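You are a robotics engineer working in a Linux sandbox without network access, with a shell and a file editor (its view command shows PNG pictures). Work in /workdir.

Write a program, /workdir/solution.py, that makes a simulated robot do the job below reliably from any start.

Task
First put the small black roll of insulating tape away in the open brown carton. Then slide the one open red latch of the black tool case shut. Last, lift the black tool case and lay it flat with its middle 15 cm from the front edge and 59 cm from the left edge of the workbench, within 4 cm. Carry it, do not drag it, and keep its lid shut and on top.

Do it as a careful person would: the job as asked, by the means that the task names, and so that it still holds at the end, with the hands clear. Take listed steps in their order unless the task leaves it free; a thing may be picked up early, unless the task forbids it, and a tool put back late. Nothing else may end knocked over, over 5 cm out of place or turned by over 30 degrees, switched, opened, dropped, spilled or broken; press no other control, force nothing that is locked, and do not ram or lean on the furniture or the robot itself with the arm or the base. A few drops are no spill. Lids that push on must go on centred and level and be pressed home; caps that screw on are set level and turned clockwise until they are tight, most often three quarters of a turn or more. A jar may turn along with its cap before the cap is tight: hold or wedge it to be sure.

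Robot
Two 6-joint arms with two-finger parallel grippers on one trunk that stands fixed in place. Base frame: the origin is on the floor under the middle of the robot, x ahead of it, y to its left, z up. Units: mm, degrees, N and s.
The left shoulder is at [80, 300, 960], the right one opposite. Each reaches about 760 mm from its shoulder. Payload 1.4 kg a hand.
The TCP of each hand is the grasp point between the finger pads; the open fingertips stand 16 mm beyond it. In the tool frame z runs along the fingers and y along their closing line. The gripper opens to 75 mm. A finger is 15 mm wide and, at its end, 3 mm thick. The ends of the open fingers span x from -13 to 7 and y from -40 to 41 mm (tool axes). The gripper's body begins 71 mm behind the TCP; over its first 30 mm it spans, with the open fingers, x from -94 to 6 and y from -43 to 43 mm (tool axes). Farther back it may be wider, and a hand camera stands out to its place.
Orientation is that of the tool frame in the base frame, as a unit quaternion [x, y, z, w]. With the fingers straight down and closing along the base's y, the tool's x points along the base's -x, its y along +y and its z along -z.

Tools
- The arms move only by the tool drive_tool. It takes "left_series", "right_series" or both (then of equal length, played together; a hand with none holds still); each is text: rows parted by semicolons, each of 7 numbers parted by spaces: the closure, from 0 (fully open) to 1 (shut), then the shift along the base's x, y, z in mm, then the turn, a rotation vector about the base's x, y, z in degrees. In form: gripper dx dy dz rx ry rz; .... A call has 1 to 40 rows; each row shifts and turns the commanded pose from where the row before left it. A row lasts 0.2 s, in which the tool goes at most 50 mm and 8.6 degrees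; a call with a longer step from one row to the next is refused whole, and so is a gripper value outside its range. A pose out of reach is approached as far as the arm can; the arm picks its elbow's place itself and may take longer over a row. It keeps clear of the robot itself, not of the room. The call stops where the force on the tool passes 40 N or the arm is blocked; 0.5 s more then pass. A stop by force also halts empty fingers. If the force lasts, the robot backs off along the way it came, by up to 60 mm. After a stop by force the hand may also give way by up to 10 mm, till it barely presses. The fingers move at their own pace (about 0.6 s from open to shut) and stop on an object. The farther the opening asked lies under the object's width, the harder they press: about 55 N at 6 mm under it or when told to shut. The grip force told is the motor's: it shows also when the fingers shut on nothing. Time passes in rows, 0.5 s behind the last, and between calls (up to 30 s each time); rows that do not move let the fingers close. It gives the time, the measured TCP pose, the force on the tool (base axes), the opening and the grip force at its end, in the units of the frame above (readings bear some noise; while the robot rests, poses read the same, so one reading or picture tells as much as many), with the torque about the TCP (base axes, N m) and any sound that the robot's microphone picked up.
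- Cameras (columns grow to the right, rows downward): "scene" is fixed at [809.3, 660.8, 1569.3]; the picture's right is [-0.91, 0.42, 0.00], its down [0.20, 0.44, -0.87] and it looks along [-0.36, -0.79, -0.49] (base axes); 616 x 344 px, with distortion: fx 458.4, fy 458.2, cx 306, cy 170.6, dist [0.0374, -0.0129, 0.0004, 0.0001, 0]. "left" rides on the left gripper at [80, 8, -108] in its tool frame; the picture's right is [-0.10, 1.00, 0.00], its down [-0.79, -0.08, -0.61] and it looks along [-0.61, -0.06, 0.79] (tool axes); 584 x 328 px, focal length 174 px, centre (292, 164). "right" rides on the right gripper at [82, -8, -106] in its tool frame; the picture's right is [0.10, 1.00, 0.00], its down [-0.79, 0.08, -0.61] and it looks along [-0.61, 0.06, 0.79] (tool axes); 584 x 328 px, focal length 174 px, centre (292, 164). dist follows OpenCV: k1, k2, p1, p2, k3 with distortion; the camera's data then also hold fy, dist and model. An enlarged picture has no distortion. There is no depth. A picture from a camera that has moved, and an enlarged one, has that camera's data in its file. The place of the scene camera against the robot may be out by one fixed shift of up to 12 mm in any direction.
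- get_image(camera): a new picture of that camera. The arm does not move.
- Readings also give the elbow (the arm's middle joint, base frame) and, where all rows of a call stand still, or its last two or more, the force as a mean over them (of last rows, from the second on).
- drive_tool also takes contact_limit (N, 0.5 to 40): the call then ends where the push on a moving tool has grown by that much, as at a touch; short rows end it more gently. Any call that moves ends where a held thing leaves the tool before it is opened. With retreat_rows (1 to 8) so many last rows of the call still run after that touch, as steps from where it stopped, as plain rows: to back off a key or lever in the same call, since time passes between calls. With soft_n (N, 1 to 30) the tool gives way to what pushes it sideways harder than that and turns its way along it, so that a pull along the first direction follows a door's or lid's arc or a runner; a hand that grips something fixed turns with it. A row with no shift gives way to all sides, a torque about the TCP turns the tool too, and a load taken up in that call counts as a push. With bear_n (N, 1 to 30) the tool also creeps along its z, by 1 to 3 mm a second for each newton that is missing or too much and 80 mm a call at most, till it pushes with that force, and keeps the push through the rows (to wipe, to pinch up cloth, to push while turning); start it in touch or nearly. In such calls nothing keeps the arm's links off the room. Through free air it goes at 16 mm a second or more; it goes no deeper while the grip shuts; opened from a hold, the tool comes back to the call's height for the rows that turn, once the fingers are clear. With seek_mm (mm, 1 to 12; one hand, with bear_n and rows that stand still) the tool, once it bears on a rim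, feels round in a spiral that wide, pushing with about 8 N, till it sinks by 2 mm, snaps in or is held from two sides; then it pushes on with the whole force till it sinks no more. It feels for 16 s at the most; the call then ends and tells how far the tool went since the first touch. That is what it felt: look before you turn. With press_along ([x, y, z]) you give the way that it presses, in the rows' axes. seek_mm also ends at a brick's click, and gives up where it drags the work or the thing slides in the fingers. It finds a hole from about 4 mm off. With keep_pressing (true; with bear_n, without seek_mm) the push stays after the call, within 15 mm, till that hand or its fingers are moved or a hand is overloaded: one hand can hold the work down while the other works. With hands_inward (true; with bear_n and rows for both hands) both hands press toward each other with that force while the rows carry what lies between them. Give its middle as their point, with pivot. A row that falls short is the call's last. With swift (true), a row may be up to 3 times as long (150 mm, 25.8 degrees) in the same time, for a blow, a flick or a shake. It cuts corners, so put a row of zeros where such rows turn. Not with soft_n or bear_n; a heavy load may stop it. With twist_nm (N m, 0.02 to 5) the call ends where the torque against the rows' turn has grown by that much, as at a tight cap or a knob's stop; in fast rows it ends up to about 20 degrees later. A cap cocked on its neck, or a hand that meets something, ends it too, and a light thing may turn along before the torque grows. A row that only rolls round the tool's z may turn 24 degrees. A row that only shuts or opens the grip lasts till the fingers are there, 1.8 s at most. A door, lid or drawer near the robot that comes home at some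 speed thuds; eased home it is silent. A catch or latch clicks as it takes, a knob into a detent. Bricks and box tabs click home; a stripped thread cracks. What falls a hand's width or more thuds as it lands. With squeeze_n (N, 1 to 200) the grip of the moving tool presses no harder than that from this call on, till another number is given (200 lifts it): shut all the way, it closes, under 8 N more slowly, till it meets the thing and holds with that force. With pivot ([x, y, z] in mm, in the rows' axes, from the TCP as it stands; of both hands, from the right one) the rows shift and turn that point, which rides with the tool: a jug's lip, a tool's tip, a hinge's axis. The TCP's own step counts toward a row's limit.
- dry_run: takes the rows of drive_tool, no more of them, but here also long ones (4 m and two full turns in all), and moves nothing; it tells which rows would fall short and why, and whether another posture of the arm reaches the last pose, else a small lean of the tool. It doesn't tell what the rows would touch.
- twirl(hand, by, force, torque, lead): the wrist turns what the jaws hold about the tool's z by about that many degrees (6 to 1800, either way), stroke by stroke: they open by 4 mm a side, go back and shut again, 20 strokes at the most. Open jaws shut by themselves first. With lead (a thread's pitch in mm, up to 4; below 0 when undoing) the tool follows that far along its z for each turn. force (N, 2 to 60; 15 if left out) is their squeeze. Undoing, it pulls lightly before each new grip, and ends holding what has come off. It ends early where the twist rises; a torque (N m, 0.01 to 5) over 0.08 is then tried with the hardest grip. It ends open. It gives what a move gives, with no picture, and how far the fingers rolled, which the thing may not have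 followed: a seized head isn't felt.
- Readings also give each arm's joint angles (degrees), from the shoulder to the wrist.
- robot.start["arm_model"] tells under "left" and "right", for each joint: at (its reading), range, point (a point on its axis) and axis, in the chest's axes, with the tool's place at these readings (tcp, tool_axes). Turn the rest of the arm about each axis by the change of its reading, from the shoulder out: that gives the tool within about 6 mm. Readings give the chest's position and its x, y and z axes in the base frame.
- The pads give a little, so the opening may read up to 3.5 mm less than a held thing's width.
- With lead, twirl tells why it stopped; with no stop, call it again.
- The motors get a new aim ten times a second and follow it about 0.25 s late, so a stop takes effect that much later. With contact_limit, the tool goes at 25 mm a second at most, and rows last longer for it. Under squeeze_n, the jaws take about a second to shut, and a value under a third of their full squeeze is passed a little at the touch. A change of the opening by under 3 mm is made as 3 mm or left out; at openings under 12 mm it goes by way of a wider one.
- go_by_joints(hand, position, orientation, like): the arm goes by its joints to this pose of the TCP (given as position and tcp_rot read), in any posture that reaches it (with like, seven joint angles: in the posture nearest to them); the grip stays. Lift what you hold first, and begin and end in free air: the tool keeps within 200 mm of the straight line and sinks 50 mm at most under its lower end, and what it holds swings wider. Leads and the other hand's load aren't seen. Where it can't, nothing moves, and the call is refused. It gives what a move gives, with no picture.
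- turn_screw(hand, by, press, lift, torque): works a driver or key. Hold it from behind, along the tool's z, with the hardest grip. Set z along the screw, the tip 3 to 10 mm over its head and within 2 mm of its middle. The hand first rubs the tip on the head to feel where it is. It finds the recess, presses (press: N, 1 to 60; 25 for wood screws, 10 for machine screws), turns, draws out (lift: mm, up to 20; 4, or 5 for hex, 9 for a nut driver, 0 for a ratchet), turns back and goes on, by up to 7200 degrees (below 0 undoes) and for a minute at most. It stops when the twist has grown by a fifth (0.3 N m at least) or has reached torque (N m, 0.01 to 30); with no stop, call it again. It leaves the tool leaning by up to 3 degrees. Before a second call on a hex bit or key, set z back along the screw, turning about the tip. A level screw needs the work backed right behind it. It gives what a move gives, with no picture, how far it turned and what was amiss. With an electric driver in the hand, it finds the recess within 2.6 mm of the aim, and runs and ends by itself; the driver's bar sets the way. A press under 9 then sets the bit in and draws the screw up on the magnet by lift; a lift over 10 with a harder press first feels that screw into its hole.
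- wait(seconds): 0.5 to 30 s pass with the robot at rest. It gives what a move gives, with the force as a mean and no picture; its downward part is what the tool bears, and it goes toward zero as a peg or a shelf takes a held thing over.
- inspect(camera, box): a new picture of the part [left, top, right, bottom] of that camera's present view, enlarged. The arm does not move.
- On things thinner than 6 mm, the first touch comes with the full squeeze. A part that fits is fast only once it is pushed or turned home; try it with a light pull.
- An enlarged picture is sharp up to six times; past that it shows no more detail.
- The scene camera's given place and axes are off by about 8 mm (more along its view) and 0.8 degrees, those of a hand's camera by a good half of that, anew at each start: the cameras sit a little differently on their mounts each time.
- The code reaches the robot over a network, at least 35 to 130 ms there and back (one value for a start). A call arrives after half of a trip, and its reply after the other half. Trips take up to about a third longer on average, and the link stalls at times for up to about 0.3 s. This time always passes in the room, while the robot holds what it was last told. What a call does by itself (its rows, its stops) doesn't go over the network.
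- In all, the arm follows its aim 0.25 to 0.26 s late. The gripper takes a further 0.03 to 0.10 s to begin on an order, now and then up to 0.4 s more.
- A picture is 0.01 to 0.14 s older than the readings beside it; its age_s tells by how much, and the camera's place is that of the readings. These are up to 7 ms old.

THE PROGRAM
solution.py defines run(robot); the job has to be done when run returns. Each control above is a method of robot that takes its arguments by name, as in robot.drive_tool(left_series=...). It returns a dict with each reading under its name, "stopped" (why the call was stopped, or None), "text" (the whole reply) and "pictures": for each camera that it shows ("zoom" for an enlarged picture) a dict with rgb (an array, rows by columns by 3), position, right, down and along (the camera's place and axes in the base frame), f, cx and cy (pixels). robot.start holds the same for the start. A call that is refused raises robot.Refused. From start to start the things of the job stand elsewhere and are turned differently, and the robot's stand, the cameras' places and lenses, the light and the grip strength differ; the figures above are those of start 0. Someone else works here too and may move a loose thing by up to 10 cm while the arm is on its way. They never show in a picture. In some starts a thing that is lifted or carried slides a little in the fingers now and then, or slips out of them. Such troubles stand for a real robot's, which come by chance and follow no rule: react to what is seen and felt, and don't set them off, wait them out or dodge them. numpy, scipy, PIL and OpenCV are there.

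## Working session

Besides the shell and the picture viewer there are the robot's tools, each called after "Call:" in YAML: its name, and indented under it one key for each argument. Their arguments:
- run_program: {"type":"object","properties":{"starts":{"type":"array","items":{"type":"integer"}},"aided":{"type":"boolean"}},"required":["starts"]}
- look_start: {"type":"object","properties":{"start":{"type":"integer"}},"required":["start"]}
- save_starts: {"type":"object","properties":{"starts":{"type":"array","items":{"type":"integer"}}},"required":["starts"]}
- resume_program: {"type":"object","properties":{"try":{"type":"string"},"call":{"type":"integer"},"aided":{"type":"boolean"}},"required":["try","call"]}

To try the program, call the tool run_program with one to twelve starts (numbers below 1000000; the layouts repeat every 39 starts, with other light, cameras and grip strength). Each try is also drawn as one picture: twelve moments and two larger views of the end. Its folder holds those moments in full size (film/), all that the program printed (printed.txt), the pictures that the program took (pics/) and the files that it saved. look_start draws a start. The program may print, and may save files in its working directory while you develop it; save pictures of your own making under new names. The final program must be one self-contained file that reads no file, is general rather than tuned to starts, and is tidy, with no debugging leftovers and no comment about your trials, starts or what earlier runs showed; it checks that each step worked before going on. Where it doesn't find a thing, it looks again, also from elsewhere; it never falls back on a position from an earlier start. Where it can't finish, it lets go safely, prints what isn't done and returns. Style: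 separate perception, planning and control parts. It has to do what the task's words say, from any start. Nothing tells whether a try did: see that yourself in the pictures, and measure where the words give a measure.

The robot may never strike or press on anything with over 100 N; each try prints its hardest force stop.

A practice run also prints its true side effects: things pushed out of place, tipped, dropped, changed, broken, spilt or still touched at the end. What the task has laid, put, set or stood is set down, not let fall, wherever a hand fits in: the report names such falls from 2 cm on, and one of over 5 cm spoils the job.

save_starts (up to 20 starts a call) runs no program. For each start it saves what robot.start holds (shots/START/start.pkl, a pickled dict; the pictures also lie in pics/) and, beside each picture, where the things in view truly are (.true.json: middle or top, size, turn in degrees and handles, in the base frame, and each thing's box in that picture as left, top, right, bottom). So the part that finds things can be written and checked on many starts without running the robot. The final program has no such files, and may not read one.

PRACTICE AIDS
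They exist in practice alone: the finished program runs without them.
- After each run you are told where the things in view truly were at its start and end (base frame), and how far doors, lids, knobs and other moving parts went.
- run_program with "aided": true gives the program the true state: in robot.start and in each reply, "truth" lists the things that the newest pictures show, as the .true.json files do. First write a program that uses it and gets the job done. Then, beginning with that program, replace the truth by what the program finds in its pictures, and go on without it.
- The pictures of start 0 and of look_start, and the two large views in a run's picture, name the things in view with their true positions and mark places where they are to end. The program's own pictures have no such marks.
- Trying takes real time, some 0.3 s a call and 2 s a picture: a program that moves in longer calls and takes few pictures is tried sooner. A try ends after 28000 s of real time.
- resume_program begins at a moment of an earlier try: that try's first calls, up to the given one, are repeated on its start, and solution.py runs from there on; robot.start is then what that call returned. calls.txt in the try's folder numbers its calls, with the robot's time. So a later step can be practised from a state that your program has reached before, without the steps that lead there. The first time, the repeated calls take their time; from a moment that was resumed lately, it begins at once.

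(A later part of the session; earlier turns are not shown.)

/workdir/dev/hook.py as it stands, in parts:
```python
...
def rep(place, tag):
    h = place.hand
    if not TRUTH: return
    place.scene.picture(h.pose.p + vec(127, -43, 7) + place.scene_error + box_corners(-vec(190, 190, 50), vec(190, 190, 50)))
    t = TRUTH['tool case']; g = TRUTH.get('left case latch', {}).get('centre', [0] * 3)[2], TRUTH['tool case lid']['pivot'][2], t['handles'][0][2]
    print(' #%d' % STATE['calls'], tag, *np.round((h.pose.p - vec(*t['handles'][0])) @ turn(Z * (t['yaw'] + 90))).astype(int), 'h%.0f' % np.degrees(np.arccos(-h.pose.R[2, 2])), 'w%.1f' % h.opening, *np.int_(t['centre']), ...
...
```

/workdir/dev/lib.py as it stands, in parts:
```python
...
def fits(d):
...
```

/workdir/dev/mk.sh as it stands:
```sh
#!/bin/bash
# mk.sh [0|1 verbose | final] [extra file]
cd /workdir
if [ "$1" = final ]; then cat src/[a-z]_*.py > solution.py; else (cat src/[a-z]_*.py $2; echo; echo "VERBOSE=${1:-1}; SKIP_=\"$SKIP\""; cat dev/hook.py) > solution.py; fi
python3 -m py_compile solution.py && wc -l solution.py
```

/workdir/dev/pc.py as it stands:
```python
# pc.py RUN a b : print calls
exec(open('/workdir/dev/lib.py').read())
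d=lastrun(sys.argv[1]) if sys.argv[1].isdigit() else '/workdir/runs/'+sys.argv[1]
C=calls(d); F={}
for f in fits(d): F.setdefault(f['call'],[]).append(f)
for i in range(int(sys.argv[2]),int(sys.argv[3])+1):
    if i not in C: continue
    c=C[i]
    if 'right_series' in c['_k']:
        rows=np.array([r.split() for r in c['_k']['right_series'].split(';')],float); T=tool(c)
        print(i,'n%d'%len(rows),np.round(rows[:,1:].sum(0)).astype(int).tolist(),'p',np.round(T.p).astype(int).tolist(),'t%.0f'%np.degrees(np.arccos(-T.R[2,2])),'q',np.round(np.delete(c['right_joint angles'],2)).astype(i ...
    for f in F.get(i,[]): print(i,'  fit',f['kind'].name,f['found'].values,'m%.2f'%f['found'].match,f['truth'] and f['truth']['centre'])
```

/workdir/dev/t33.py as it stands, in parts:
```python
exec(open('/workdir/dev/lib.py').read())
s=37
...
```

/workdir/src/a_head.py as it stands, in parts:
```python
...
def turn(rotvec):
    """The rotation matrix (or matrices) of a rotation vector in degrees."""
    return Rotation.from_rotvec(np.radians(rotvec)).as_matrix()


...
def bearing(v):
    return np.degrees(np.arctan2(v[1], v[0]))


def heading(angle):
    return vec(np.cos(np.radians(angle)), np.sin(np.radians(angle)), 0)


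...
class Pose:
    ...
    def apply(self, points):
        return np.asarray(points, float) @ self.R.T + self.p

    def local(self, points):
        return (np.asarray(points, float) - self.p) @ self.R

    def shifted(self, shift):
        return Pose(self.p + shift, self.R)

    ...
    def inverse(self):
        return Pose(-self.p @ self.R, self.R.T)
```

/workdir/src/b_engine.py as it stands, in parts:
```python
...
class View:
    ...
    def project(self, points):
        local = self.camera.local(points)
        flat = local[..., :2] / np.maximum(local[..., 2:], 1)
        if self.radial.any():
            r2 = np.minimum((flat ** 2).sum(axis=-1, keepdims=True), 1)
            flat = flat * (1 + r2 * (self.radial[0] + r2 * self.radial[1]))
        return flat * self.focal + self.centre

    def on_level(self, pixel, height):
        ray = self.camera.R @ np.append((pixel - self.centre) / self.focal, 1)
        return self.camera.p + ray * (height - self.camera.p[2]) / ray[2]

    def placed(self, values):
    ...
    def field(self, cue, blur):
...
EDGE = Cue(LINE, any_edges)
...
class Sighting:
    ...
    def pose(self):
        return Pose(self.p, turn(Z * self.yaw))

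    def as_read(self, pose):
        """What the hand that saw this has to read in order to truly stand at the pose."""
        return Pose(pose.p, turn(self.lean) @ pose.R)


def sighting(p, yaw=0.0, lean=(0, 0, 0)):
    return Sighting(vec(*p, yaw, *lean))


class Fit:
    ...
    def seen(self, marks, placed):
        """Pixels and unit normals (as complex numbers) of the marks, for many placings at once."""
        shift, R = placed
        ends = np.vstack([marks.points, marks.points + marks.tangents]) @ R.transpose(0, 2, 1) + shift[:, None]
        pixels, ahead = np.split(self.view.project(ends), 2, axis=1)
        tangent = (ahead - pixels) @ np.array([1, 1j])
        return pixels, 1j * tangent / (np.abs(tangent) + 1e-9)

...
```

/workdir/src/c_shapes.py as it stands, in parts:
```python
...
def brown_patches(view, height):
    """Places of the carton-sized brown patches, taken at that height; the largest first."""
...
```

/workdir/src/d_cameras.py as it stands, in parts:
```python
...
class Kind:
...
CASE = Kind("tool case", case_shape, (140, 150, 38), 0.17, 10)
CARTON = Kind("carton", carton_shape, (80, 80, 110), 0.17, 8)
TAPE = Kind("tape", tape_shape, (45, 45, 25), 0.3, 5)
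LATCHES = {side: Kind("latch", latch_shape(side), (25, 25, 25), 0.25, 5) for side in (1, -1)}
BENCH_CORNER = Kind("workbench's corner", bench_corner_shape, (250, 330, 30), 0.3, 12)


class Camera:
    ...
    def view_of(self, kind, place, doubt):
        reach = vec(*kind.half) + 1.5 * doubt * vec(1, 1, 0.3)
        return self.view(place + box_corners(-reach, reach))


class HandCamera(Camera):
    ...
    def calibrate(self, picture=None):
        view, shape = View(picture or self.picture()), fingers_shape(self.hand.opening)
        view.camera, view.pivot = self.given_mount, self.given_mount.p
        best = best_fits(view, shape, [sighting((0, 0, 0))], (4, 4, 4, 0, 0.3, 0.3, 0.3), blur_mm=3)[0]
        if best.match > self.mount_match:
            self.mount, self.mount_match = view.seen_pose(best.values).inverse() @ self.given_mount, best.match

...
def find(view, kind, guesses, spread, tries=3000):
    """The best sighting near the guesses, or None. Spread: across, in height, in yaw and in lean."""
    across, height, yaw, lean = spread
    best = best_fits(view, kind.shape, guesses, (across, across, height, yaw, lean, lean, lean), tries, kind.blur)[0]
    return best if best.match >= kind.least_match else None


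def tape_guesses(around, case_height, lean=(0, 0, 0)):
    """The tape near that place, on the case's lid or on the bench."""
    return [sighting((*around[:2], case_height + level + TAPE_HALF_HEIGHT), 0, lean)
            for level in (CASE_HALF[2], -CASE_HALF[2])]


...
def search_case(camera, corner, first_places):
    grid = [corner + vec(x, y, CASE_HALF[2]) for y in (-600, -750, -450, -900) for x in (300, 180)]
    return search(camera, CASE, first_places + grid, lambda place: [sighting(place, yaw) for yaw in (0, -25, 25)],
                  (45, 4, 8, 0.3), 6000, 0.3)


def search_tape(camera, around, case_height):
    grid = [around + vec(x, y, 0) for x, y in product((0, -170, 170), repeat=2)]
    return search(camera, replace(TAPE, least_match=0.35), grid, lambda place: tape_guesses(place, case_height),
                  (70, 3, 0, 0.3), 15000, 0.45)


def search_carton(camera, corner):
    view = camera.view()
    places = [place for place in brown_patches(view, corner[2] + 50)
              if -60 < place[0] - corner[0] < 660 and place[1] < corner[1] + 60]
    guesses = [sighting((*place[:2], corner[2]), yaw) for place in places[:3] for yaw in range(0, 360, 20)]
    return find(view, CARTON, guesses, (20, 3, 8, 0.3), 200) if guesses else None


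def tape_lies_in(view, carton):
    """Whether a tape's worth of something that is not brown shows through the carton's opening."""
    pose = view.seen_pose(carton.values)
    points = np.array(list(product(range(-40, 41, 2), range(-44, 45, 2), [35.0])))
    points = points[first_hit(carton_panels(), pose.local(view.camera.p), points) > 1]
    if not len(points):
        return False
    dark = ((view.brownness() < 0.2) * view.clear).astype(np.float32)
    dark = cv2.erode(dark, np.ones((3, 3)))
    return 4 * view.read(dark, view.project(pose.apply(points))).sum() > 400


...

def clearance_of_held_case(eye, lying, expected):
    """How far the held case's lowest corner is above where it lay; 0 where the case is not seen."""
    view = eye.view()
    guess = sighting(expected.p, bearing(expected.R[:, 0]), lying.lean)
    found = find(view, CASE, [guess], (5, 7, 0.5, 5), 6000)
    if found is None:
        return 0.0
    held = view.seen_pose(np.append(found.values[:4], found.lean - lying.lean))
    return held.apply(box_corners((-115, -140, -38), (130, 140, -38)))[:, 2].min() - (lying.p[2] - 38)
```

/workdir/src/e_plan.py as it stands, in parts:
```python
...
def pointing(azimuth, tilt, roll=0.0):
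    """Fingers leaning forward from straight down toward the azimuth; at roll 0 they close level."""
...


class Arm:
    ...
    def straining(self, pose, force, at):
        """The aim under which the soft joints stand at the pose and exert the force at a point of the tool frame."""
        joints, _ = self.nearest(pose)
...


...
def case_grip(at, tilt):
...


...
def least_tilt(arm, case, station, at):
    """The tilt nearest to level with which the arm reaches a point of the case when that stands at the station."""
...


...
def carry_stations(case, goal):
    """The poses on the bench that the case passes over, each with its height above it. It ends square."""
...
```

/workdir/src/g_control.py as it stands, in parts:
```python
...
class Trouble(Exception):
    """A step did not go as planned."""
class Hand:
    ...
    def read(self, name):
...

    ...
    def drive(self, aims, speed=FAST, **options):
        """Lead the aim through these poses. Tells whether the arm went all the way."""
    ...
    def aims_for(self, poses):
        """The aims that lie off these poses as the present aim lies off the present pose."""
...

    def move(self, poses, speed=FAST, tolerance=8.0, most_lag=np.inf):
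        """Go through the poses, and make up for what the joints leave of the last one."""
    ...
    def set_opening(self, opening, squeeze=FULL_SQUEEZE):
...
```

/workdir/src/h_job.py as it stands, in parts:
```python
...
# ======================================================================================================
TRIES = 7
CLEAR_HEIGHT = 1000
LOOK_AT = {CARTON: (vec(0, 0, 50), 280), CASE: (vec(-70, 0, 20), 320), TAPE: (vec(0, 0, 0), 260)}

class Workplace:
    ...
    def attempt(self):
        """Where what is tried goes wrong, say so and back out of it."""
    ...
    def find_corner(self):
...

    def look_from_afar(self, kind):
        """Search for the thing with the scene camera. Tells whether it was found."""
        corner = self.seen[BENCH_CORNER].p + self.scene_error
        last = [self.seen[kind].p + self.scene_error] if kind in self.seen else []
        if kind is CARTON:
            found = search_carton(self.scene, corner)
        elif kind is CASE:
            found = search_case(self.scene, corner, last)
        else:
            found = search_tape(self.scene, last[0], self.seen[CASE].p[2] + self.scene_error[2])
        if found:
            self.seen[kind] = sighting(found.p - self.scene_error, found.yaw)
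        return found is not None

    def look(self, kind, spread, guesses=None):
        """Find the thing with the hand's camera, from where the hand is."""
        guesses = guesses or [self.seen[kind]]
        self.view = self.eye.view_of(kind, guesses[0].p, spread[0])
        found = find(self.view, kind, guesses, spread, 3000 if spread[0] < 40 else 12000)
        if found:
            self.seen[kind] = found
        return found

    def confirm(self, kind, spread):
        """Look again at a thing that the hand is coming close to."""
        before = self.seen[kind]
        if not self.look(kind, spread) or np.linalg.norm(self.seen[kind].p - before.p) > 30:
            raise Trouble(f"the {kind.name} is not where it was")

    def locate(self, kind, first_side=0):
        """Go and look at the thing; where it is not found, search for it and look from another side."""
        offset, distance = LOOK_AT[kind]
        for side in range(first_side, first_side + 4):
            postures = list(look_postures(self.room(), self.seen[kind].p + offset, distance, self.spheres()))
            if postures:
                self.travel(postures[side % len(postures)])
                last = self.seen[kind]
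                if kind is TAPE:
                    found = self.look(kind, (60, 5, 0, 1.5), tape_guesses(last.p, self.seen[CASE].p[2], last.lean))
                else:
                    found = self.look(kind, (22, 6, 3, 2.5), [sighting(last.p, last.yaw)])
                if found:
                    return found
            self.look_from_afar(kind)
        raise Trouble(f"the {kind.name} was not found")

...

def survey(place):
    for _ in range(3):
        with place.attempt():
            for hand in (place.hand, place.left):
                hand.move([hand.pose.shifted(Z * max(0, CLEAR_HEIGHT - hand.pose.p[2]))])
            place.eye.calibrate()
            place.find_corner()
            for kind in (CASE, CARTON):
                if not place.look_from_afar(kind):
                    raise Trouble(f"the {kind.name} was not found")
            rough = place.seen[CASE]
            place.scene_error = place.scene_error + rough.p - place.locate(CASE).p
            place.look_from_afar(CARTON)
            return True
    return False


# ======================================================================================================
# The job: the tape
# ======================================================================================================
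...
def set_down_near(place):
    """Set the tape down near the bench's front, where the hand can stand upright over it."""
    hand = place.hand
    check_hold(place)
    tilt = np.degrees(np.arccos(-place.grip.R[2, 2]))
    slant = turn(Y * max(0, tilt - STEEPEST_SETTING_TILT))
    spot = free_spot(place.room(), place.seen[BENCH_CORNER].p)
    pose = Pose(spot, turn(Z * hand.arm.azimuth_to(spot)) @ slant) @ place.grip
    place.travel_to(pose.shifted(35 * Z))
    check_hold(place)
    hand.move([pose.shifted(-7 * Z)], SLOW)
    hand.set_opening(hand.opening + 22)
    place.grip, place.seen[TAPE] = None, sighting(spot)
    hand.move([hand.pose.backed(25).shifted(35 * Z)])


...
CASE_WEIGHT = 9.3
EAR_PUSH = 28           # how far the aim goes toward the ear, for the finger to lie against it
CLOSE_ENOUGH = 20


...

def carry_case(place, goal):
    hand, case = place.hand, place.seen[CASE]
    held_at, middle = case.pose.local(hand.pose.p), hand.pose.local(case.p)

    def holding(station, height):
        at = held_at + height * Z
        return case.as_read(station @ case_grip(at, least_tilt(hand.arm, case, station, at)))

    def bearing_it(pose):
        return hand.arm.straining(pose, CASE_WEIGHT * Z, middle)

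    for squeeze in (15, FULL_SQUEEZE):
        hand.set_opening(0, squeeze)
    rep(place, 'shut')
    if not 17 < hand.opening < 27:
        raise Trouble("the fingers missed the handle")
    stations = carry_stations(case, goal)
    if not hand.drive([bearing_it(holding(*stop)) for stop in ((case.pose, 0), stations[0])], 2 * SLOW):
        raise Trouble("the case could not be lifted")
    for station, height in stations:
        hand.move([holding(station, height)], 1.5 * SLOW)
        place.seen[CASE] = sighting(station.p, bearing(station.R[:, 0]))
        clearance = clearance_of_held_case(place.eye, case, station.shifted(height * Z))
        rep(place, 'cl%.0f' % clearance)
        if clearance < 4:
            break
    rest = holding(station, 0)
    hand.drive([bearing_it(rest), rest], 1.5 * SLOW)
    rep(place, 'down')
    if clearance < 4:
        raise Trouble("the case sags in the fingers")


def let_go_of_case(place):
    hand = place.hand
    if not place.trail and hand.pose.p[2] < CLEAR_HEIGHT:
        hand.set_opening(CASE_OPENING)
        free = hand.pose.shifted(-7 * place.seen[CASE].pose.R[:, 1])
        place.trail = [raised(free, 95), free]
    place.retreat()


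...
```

```bash
cd /workdir; cat runs/030_start41/printed.txt | head -60; python3 dev/pc.py 030_start8 84 135 | cut -c1-140
```

```text
 #71 heard click
 #93 shut 13 46 -19 h6 w20.5 610 -384 920 y-1 t1 BF 4 -1 lag-0
 #97 cl0 14 44 -16 h6 w20.4 610 -382 941 y-1 t2 BF 24 19 lag-9
 #99 down 12 43 -20 h4 w20.2 604 -380 919 y0 t0 BF 0 0 lag-3
Setback: the case sags in the fingers.
 #118 shut 12 46 -19 h5 w20.3 603 -381 920 y-2 t1 BF 3 -1 lag-1
 #122 cl23 14 45 -15 h6 w20.3 605 -374 942 y0 t2 BF 27 19 lag-9
 #125 cl32 14 44 -15 h6 w20.3 569 -381 957 y0 t3 BF 42 34 lag-10
 #128 cl0 15 45 -15 h7 w20.3 525 -383 958 y1 t3 BF 44 34 lag-10
 #130 down 13 44 -19 h3 w20.2 511 -384 919 y2 t0 BF 0 0 lag-3
Setback: the case sags in the fingers.
 #149 shut 14 44 -19 h6 w20.3 508 -384 920 y-1 t1 BF 4 -1 lag-1
 #153 cl0 15 43 -16 h6 w20.3 511 -381 941 y1 t3 BF 26 19 lag-8
 #155 down 13 42 -19 h4 w20.3 501 -379 919 y2 t0 BF 0 0 lag-2
Setback: the case sags in the fingers.
 #173 shut 12 46 -17 h5 w20.4 500 -379 920 y0 t1 BF 2 -1 lag-2
 #174 stopped in row 6 (right hand): the held thing left the tool; the comma [1.1, -0.4, 0.9]
Setback: the case could not be lifted.
 #190 shut 13 45 -20 h5 w20.3 514 -377 920 y-2 t1 BF 3 -1 lag-1
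 #194 cl0 15 44 -16 h6 w20.3 516 -370 942 y0 t3 BF 27 19 lag-9
 #196 down 13 43 -19 h4 w20.2 506 -370 919 y0 t0 BF 1 0 lag-2
Setback: the case sags in the fingers.
 #213 shut 12 46 -18 h5 w20.3 504 -369 920 y-2 t1 BF 3 -1 lag-2
 #217 cl0 14 45 -14 h5 w20.4 506 -365 940 y0 t3 BF 23 18 lag-9
 #219 down 12 44 -18 h4 w20.3 499 -369 919 y0 t0 BF 1 0 lag-2
Setback: the case sags in the fingers.
 #238 shut 13 45 -18 h5 w20.4 496 -368 920 y-2 t1 BF 3 -1 lag-1
 #242 cl0 14 44 -14 h5 w20.4 497 -363 937 y-1 t3 BF 20 17 lag-9
 #244 down 13 44 -18 h4 w20.3 490 -368 919 y-1 t0 BF 0 0 lag-2
Setback: the case sags in the fingers.
Not done: carrying the case to its place
84 n4 [0, 0, 0, 0, 0, 0] p [574, -368, 1170] t42 q [-14, 37, 23, 78, 84, 88] F [0, 0, -1] w 44.5  
85 n23 [-38, 68, -165, 6, 23, -2] p [537, -302, 1004] t18 q [-6, 28, 68, 66, 88, 97] F [9, -1, 4] w 44.5  
86   fit tool case [ 669.  -335.4  927.3   -0.6   -0.1    2.3   -0. ] m0.42 [664.0, -336.0, 919.0]
87 n3 [-2, 4, -26, -1, 4, 0] p [535, -299, 986] t16 q [-6, 30, 68, 67, 89, 97] F [-2, -1, 1] w 44.5  
88 n1 [0, 1, -8, 0, 2, 0] p [533, -298, 975] t13 q [-6, 32, 67, 68, 89, 97] F [-2, 0, -1] w 44.5  
89 n1 [2, 0, 3, 0, -1, 0] p [534, -297, 978] t14 q [-5, 32, 66, 68, 89, 97] F [-6, 0, -3] w 44.5  
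90   fit tool case [ 668.6 -335.5  928.6   -0.6   -0.4    2.5   -0.1] m0.36 [664.0, -336.0, 919.0]
91 n7 [10, -1, -64, 0, 10, -1] p [544, -299, 916] t3 q [-5, 46, 55, 75, 90, 98] F [-11, 1, -3] w 44.5  
92 n1 [0, 1, -1, 0, 0, 0] p [544, -299, 916] t3 q [-5, 46, 55, 75, 90, 98] F [-7, -1, 0] w 44.5  
93 n1 [0, 1, -1, 0, 0, 0] p [545, -298, 916] t4 q [-5, 46, 55, 75, 90, 98] F [-4, -1, 2] w 44.5  
94 n1 [-1, 0, -1, 0, 0, 0] p [545, -298, 916] t4 q [-5, 46, 56, 75, 90, 98] F [4, -1, 5] w 44.5  
95 n3 [0, 28, 0, 0, 0, 0] p [546, -283, 916] t5 q [-2, 45, 56, 74, 92, 101] F [3, -3, 3] w 44.5  
96 n4 [0, 0, 0, 0, 0, 0] p [546, -284, 915] t5 q [-2, 45, 57, 74, 92, 101] F [1, -3, 2] w 24.0  
97 n4 [0, 0, 0, 0, 0, 0] p [542, -281, 914] t4 q [-2, 45, 57, 75, 92, 101] F [2, -3, 3] w 20.8  
99 n6 [37, -19, 84, -1, -14, 0] p [537, -283, 943] t2 q [-3, 46, 48, 84, 91, 100] F [-10, 1, -13] w 20.5  
100 n1 [9, -1, -5, 0, -1, 0] p [545, -284, 941] t4 q [-3, 46, 49, 81, 90, 100] F [3, 1, -6] w 20.5  
101   fit tool case [ 666.  -336.   958.6   -0.6    0.     0.5   -2.8] m0.14 [661.0, -331.0, 945.0]
103 n7 [-44, 3, -69, 0, 15, 0] p [536, -284, 916] t2 q [-3, 46, 55, 78, 91, 99] F [7, 1, 3] w 20.2  
105 n4 [0, 0, 0, 0, 0, 0] p [535, -284, 916] t2 q [-3, 46, 54, 78, 91, 99] F [0, 0, 0] w 44.2  
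106 n8 [-14, -7, 95, 0, -15, 0] p [532, -291, 1008] t18 q [-4, 27, 67, 67, 89, 98] F [10, 0, 3] w 44.2  
107 n1 [-11, 0, 3, -1, 2, 1] p [522, -291, 1010] t17 q [-4, 26, 68, 69, 90, 98] F [2, 1, 0] w 44.2  
108 n20 [-27, -38, 116, -43, -15, 89] p [494, -331, 1130] t34 q [-4, 28, 36, 82, 90, 0] F [2, -1, 1] w 44.2  
109   fit tool case [ 662.4 -331.4  928.6   -0.4    0.8    2.7    0.3] m0.31 [655.0, -330.0, 919.0]
110 n4 [0, 0, 0, 0, 0, 0] p [494, -331, 1130] t34 q [-4, 28, 36, 82, 90, 0] F [-2, 0, -1] w 44.2  
111 n20 [30, 37, -120, 46, 14, -88] p [523, -292, 1008] t18 q [-5, 25, 70, 66, 88, 97] F [6, 0, 3] w 44.2  
112   fit tool case [ 659.6 -332.6  928.2   -0.7    0.2    2.5   -0.1] m0.42 [655.0, -330.0, 919.0]
113 n3 [2, -3, -29, 0, 4, -1] p [526, -294, 988] t15 q [-5, 28, 71, 66, 88, 98] F [1, 0, 2] w 44.2  
114 n1 [-1, -1, -8, 0, 1, 0] p [525, -295, 978] t14 q [-5, 29, 70, 67, 89, 98] F [-1, 2, 1] w 44.2  
115   fit tool case [ 659.3 -332.3  929.1   -0.8   -0.3    2.6   -0.2] m0.37 [655.0, -330.0, 919.0]
116 n7 [10, 0, -63, 0, 10, 0] p [533, -297, 916] t3 q [-5, 43, 61, 73, 90, 98] F [-12, -1, -3] w 44.2  
117 n1 [1, 2, 0, 0, 0, 0] p [534, -296, 916] t3 q [-5, 43, 60, 74, 90, 98] F [-6, -1, -1] w 44.2  
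118 n1 [1, 2, 0, 0, 0, 0] p [535, -295, 916] t3 q [-4, 43, 60, 74, 90, 98] F [3, -1, 3] w 44.2  
119 n3 [0, 28, 0, 0, 0, 0] p [537, -278, 916] t4 q [-2, 43, 60, 73, 92, 102] F [4, -3, 4] w 44.2  
120 n4 [0, 0, 0, 0, 0, 0] p [536, -279, 915] t4 q [-2, 43, 60, 74, 92, 102] F [4, -4, 3] w 23.8  
121 n4 [0, 0, 0, 0, 0, 0] p [533, -277, 914] t3 q [-2, 43, 61, 74, 92, 103] F [8, -3, 5] w 20.2  
123 n6 [34, -16, 85, -1, -14, 0] p [528, -278, 940] t2 q [-2, 43, 54, 81, 91, 101] F [-7, 0, -12] w 20.2  
124 n1 [9, 0, -2, 1, -2, 0] p [532, -277, 941] t3 q [-2, 43, 54, 80, 90, 100] F [-7, 1, -12] w 20.2  
125   fit tool case [ 654.7 -332.   957.2   -0.8    0.1    0.8   -2.3] m0.14 [649.0, -324.0, 944.0]
127 n7 [-45, 2, -71, 0, 15, 0] p [524, -280, 916] t2 q [-2, 43, 60, 76, 91, 100] F [-8, 2, -3] w 20.2  
129 n4 [0, 0, 0, 0, 0, 0] p [522, -280, 916] t1 q [-2, 43, 60, 76, 91, 100] F [-4, 0, -1] w 44.2  OOR
130 n4 [0, 0, 0, 0, 0, 0] p [522, -280, 916] t1 q [-2, 43, 60, 76, 91, 100] F [-3, 0, 0] w 44.2  
131 n8 [-14, -7, 95, 0, -15, 0] p [521, -285, 1011] t15 q [-3, 28, 65, 72, 91, 99] F [4, -1, 0] w 44.2  
132 n1 [-13, -2, 0, 0, -1, 0] p [508, -287, 1015] t16 q [-4, 23, 71, 70, 91, 99] F [6, 0, 3] w 44.2  
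133 n18 [56, -74, 152, -3, -26, 3] p [563, -361, 1172] t42 q [-14, 30, 34, 74, 83, 87] F [-7, 3, -7] w 44.2  
134   fit tool case [ 653.8 -327.6  923.8   -1.     0.6    2.9   -0. ] m0.48 [643.0, -326.0, 919.0]
135 n4 [0, 0, 0, 0, 0, 0] p [563, -361, 1172] t42 q [-14, 30, 34, 74, 83, 87] F [-4, 1, -4] w 44.2  
```

```bash
cd /workdir; cat > dev/t34.py <<'E'
exec(open('/workdir/dev/lib.py').read())
rng=np.random.default_rng(1)
F=[f for d in ('8','20','37','41') for f in fits('/workdir/runs/030_start'+d) if f['view'].camera.p[2]<1450]
which=sys.argv[1]
if which=='case':
    F=[f for f in F if f['kind'] is CASE and f['spread'][3]<4][::3]
    for f in F:
        v=f['view']; t=f['found']; d=heading(rng.uniform(0,360))*rng.uniform(30,100); g=sighting(t.p+d,t.yaw+rng.uniform(-15,15),t.lean)
        K=replace(CASE,least_match=-9); t0=time.time()
        loc=find(v,K,[g],f['spread']); t1=time.time()
        G=[sighting(g.p+vec(x,y,0),g.yaw,g.lean) for x,y in product((-50,50),repeat=2)]
        w=find(v,K,G,(35,4,10,1),6000); t2=time.time()
        print(f['call'],int(v.camera.p[2]),'true %.2f'%t.match,'d',np.int_(d[:2]),'local %.2f e%.0f'%(loc.match,np.linalg.norm(loc.p-t.p)),'wide %.2f e%.0f'%(w.match,np.linalg.norm(w.p-t.p)),'%.1f %.1f'%(t1-t0,t2-t1))
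else:
    F=[f for f in F if f['kind'] is CARTON and f['found'].match>0.2]
    for f in F:
        v=f['view']; t=f['found']; d=heading(rng.uniform(0,360))*rng.uniform(20,100); g=sighting(t.p+d,t.yaw+rng.uniform(-15,15),t.lean)
        K=replace(CARTON,least_match=-9); t0=time.time()
        loc=find(v,K,[g],f['spread']); t1=time.time()
        P=brown_patches(v,950); P=[p for p in P if np.linalg.norm((p-g.p)[:2])<200]
        G=[sighting((*p[:2],g.p[2]),y,g.lean) for p in P[:2] for y in range(0,360,20)]
        w=find(v,K,G,(20,4,8,1),200) if G else loc; t2=time.time()
        G=[sighting(g.p+vec(x,y,0),g.yaw,g.lean) for x,y in product((-50,50),repeat=2)]
        w2=find(v,K,G,(35,4,10,1),6000); t3=time.time()
        print(f['call'],int(v.camera.p[2]),'true %.2f'%t.match,'d',np.int_(d[:2]),'local %.2f e%.0f'%(loc.match,np.linalg.norm(loc.p-t.p)),'patch',[int(np.linalg.norm((p-t.p)[:2])) for p in P],'%.2f e%.0f'%(w.match,np.linalg.norm(w.p-t.p)),'wide %.2f e%.0f'%(w2.match,np.linalg.norm(w2.p-t.p)),'%.1f %.1f %.1f'%(t1-t0,t2-t1,t3-t2))
E
export OMP_NUM_THREADS=1; python3 dev/t34.py case > /tmp/a.txt & python3 dev/t34.py carton > /tmp/b.txt; wait; cat /tmp/a.txt /tmp/b.txt
```

```text
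10 1160 true 0.23 d [-96  -7] local 0.12 e8 wide 0.23 e1 0.7 3.6
83 1249 true 0.47 d [ 49 -16] local 0.49 e4 wide 0.47 e0 1.0 3.6
109 1173 true 0.31 d [ 27 -51] local 0.31 e4 wide 0.31 e0 0.7 4.6
134 1252 true 0.48 d [81 14] local 0.46 e1 wide 0.48 e1 0.7 3.4
168 1189 true 0.35 d [-40  74] local 0.33 e0 wide 0.35 e0 0.6 3.0
197 1259 true 0.49 d [-37  11] local 0.49 e2 wide 0.50 e1 0.7 3.3
100 1161 true 0.30 d [13 46] local 0.31 e13 wide 0.31 e1 0.6 3.5
109 1085 true 0.28 d [-12  62] local 0.01 e65 wide 0.31 e12 0.8 3.6
131 1082 true 0.33 d [ 78 -19] local 0.16 e73 wide 0.30 e5 0.6 3.8
152 1082 true 0.30 d [-6 40] local 0.04 e42 wide 0.31 e3 0.7 3.6
176 1082 true 0.32 d [-37  -3] local 0.26 e32 wide 0.32 e1 0.6 3.5
199 1082 true 0.31 d [ 12 -71] local 0.08 e75 wide 0.24 e15 0.8 4.3
224 1083 true 0.34 d [64 16] local 0.22 e56 wide 0.32 e3 0.9 4.3
248 1079 true 0.30 d [69 28] local 0.04 e70 wide 0.31 e5 0.7 3.7
131 1157 true 0.27 d [-40 -26] local 0.22 e4 wide 0.27 e1 0.6 3.7
179 1159 true 0.30 d [-65  -3] local 0.19 e37 wide 0.30 e0 0.6 3.7
10 1170 true 0.35 d [52 70] local 0.34 e9 wide 0.35 e1 0.6 4.2
79 1243 true 0.47 d [ 10 -42] local 0.46 e5 wide 0.48 e1 0.8 4.6
104 1174 true 0.33 d [12 33] local 0.32 e12 wide 0.33 e1 0.7 4.1
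135 1262 true 0.48 d [ 58 -69] local 0.45 e29 wide 0.49 e1 1.1 3.7
160 1192 true 0.37 d [-4 30] local 0.37 e5 wide 0.37 e0 0.6 4.1
178 1264 true 0.50 d [-16 -86] local 0.45 e34 wide 0.51 e1 0.7 4.2
201 1191 true 0.37 d [16 72] local 0.35 e12 wide 0.36 e0 0.9 5.0
224 1264 true 0.49 d [39 -9] local 0.50 e2 wide 0.50 e2 0.9 5.1
13 1206 true 0.35 d [-95  -7] local 0.25 e11 patch [17] 0.35 e2 wide 0.35 e2 0.7 2.3 3.0
49 1083 true 0.34 d [ 42 -14] local 0.27 e2 patch [15] 0.35 e0 wide 0.34 e0 0.8 2.5 2.5
52 1049 true 0.27 d [ 24 -46] local 0.06 e51 patch [18] 0.26 e2 wide 0.29 e2 0.6 1.6 2.7
57 1028 true 0.28 d [79 13] local 0.03 e79 patch [24] 0.28 e0 wide 0.28 e1 0.4 1.7 1.4
62 1200 true 0.33 d [-39  72] local 0.31 e2 patch [18] 0.33 e0 wide 0.35 e1 0.6 1.7 3.1
13 1212 true 0.32 d [-29   8] local 0.34 e3 patch [18] 0.34 e2 wide 0.34 e3 0.7 1.9 3.0
49 1206 true 0.29 d [11 39] local 0.31 e7 patch [8] 0.29 e3 wide 0.31 e3 0.6 2.0 2.8
65 1082 true 0.27 d [-11  57] local 0.16 e2 patch [27] 0.28 e0 wide 0.27 e0 0.8 2.7 4.5
69 1065 true 0.35 d [ 75 -18] local 0.09 e71 patch [29] 0.34 e0 wide 0.34 e0 0.7 2.4 2.7
74 1037 true 0.40 d [-5 32] local 0.04 e39 patch [30] 0.40 e0 wide 0.40 e0 0.6 2.2 3.4
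82 1206 true 0.34 d [-29  -2] local 0.34 e0 patch [16] 0.34 e1 wide 0.33 e0 0.7 1.9 2.9
46 1159 true 0.37 d [ 11 -68] local 0.34 e2 patch [24] 0.36 e1 wide 0.36 e1 0.4 1.7 2.4
80 1223 true 0.28 d [60 15] local 0.27 e16 patch [14] 0.28 e9 wide 0.27 e1 0.5 2.0 3.0
96 1097 true 0.31 d [65 27] local 0.09 e80 patch [27] 0.31 e0 wide 0.30 e0 0.4 1.9 2.4
98 1077 true 0.35 d [-34 -22] local 0.02 e42 patch [35] 0.35 e0 wide 0.35 e0 0.5 1.8 3.7
101 1061 true 0.35 d [-60  -3] local 0.05 e61 patch [46] 0.34 e0 wide 0.35 e0 0.7 1.8 3.6
109 1227 true 0.36 d [51 68] local 0.21 e11 patch [23] 0.36 e0 wide 0.36 e0 0.8 2.5 3.4
13 1216 true 0.37 d [  8 -34] local 0.39 e4 patch [27] 0.38 e0 wide 0.38 e1 0.6 2.4 3.6
44 1058 true 0.42 d [ 9 24] local 0.40 e1 patch [26] 0.42 e0 wide 0.41 e0 0.8 2.0 3.4
48 1050 true 0.37 d [ 58 -68] local 0.14 e89 patch [30] 0.37 e0 wide 0.36 e0 0.5 1.9 2.9
51 1029 true 0.42 d [-3 20] local 0.18 e18 patch [33] 0.41 e0 wide 0.41 e0 0.6 1.7 3.3
57 1221 true 0.34 d [-16 -85] local 0.23 e36 patch [25] 0.34 e2 wide 0.34 e2 0.6 2.4 3.5
```

```bash
cd /workdir; python3 - <<'E'
def sub(p,a,b,n=1):
    s=open(p).read(); assert s.count(a)>=1,(p,a); open(p,'w').write(s.replace(a,b))
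def between(p,a,b,new):
    s=open(p).read(); i=s.index(a); j=s.index(b,i) if b else len(s); open(p,'w').write(s[:i]+new+s[j:])
sub('src/b_engine.py','''    def on_level(self, pixel, height):
        ray = self.camera.R @ np.append((pixel - self.centre) / self.focal, 1)
        return self.camera.p + ray * (height - self.camera.p[2]) / ray[2]
''','''    def on_level(self, pixels, height):
        rays = np.insert((pixels - self.centre) / self.focal, 2, 1, axis=-1) @ self.camera.R.T
        return self.camera.p + rays * (height - self.camera.p[2]) / rays[..., 2:]
''')
p='src/d_cameras.py'
sub(p,'''def tape_guesses(''','''def find_again(view, kind, last, spread):
    """A sighting near the last one. Where that is weak or has shifted, a wide search may find a better one."""
    near = find(view, kind, [last], spread)
    if near and near.match > SURE_MATCH and np.linalg.norm(near.p - last.p) < 15:
        return near
    guesses = [sighting(last.p + vec(x, y, 0), last.yaw, last.lean) for x, y in product((-50, 50), repeat=2)]
    far = find(view, kind, guesses, (35, spread[1], 10, spread[3]), 6000)
    better = far and (not near or far.match > near.match and np.linalg.norm(far.p - near.p) > 10)
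    return far if better else near


def tape_guesses(''')
sub(p,'''BENCH_CORNER = Kind("workbench's corner", bench_corner_shape, (250, 330, 30), 0.3, 12)
''','''BENCH_CORNER = Kind("workbench's corner", bench_corner_shape, (250, 330, 30), 0.3, 12)
SURE_MATCH = 0.3
''')
between(p,'def search_carton','def tape_lies_in','''def search_carton(camera, corner, spread):
    view = camera.view()
    places = [place for place in brown_patches(view, corner[2] + 50)
              if -60 < place[0] - corner[0] < 660 and place[1] < corner[1] + 60]
    guesses = [sighting((*place[:2], corner[2]), yaw) for place in places[:3] for yaw in range(0, 360, 20)]
    return find(view, replace(CARTON, least_match=0.25), guesses, spread, 400) if guesses else None


''')
between(p,'def clearance_of_held_case',None,'''def sag_of_held_case(before, after, case, handle):
    """How far the case's hinge has sunk against the hand between two of its views, judged by the lid's edges."""
    edges = before.field(EDGE, 2)
    pixels = np.argwhere(np.linalg.norm(edges, axis=2) > 0.25)[::3, ::-1]
    lid = case.pose.local(before.on_level(pixels, case.p[2] + CASE_HALF[2]))
    keep = (np.abs(lid[:, :2] - vec(15, 45)) < vec(105, 100)).all(axis=1)
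    lid, edges = lid[keep], edges[pixels[keep, 1], pixels[keep, 0]]
    carried = after.camera @ before.camera.inverse() @ case.pose

    def likeness(way):
        swing, drop = way
        moved = (lid - handle) @ turn(swing * Y).T + handle - drop * Z
        return (edges * after.read(after.field(EDGE, 2), after.project(carried.apply(moved)))).sum()

    swing, drop = max(product(np.arange(-4, 15, 0.5), range(-4, 15)), key=likeness)
    return drop + (CASE_HALF[0] - handle[0]) * np.sin(np.radians(swing))

''')
p='src/h_job.py'
between(p,'    def look_from_afar','    def confirm','''    def look_from_afar(self, kind):
        """Search for the thing with the scene camera. Tells whether it was found."""
        corner = self.seen[BENCH_CORNER].p + self.scene_error
        last = [self.seen[kind].p + self.scene_error] if kind in self.seen else []
        if kind is CARTON:
            found = search_carton(self.scene, corner, (20, 3, 8, 0.3))
        elif kind is CASE:
            found = search_case(self.scene, corner, last)
        else:
            found = search_tape(self.scene, last[0], self.seen[CASE].p[2] + self.scene_error[2])
        if found:
            self.seen[kind] = sighting(found.p - self.scene_error, found.yaw)
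        return found is not None

    def look_round_for_carton(self):
        """The arm may hide the carton from the scene camera; then the hand's own camera is close to it."""
        if not self.look_from_afar(CARTON):
            found = search_carton(self.eye, self.seen[BENCH_CORNER].p, (20, 6, 8, 2))
            if found:
                self.seen[CARTON] = found

    def look(self, kind, spread):
        """Find the thing with the hand's camera, from where the hand is."""
        last = self.seen[kind]
        self.view = self.eye.view_of(kind, last.p, spread[0])
        if kind in (CASE, CARTON):
            found = find_again(self.view, kind, last, spread)
        elif spread[0] > 40:
            found = find(self.view, kind, tape_guesses(last.p, self.seen[CASE].p[2], last.lean), spread, 12000)
        else:
            found = find(self.view, kind, [last], spread)
        if found:
            self.seen[kind] = found
        return found

''')
between(p,'                last = self.seen[kind]\n                if kind is TAPE','            self.look_from_afar(kind)\n','''                self.seen[kind] = sighting(self.seen[kind].p, self.seen[kind].yaw)
                if found := self.look(kind, spread):
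                    return found
''')
sub(p,"offset, distance = LOOK_AT[kind]","offset, distance, spread = LOOK_AT[kind]")
sub(p,"LOOK_AT = {CARTON: (vec(0, 0, 50), 280), CASE: (vec(-70, 0, 20), 320), TAPE: (vec(0, 0, 0), 260)}",
'''VANTAGES = ((300, -300, 1050), (236, -463, 1050), (330, -200, 1130))      # of the right hand, before it knows the bench
LOOK_AT = {CARTON: (vec(0, 0, 50), 280, (22, 6, 3, 2.5)),      # the point looked at, its distance and the spread
           CASE: (vec(-70, 0, 20), 320, (22, 6, 3, 2.5)),
           TAPE: (vec(0, 0, 0), 260, (60, 5, 0, 2))}''')
between(p,'def survey','# =====','''def survey(place):
    for vantage in VANTAGES:
        with place.attempt():
            for hand in (place.hand, place.left):
                hand.move([hand.pose.shifted(Z * max(0, CLEAR_HEIGHT - hand.pose.p[2]))])
            place.hand.move([Pose(vec(*vantage), pointing(0, 5))])
            place.eye.calibrate()
            if BENCH_CORNER not in place.seen:
                place.find_corner()
            place.look_round_for_carton()
            if CARTON not in place.seen or not place.look_from_afar(CASE):
                raise Trouble("the carton or the tool case is not in sight")
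            rough = place.seen[CASE]
            place.scene_error = place.scene_error + rough.p - place.locate(CASE).p
            return True
    return False


''')
sub(p,"    hand.move([pose.shifted(-7 * Z)], SLOW)\n","    hand.drive(hand.aims_for([pose.shifted(-12 * Z)]), SLOW)\n")
between(p,'def carry_case','def let_go_of_case','''def carry_case(place, goal):
    """Lift the case, carry it low over the bench and set it down; sooner where it sags in the fingers."""
    hand, case = place.hand, place.seen[CASE]
    held_at, middle = case.pose.local(hand.pose.p), hand.pose.local(case.p)

    def holding(station, height):
        at = held_at + height * Z
        return case.as_read(station @ case_grip(at, least_tilt(hand.arm, case, station, at)))

    for squeeze in (15, FULL_SQUEEZE):
        hand.set_opening(0, squeeze)
    rep(place, 'shut')
    if not 17 < hand.opening < 27:
        raise Trouble("the fingers missed the handle")
    lying, stations = place.eye.view(), carry_stations(case, goal)
    lift = [hand.arm.straining(holding(*stop), CASE_WEIGHT * Z, middle) for stop in ((case.pose, 0), stations[0])]
    if not hand.drive(lift, 2 * SLOW):
        raise Trouble("the case could not be lifted")
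    for station, height in stations:
        hand.move([holding(station, height)], 1.5 * SLOW)
        place.seen[CASE] = sighting(station.p, bearing(station.R[:, 0]))
        sag = sag_of_held_case(lying, place.eye.view(), case, held_at)
        rep(place, 'sag%.0f' % sag)
        if sag > MOST_SAG:
            break
    hand.move([holding(station, 0)], SLOW, 4)
    rep(place, 'low')
    hand.drive([hand.pose.shifted(-5 * Z)], SLOW)
    rep(place, 'down')
    if sag > MOST_SAG:
        raise Trouble("the case sags in the fingers")


''')
sub(p,"CLOSE_ENOUGH = 20\n","MOST_SAG = 30           # with more, the case's hinge would meet the bench\nCLOSE_ENOUGH = 20\n")
sub(p,"TRIES = 7","TRIES = 8")
E
sed -n '/def locate/,/def room/p' src/h_job.py; dev/mk.sh 0
```

```text
    def locate(self, kind, first_side=0):
        """Go and look at the thing; where it is not found, search for it and look from another side."""
        offset, distance, spread = LOOK_AT[kind]
        for side in range(first_side, first_side + 4):
            postures = list(look_postures(self.room(), self.seen[kind].p + offset, distance, self.spheres()))
            if postures:
                self.travel(postures[side % len(postures)])
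                self.seen[kind] = sighting(self.seen[kind].p, self.seen[kind].yaw)
                if found := self.look(kind, spread):
                    return found
            self.look_from_afar(kind)
        raise Trouble(f"the {kind.name} was not found")

    def room(self, with_case=True):
1613 solution.py
```

```bash
cd /workdir; python3 - <<'E'
p='src/h_job.py'; s=open(p).read()
s=s.replace("((300, -300, 1050), (236, -463, 1050), (330, -200, 1130))      # of the right hand, before it knows the bench","((260, -380, 1080), (230, -480, 1060), (300, -250, 1130))       # of the right hand, for the survey")
open(p,'w').write(s)
E
dev/mk.sh 0
```

```text
1613 solution.py
```

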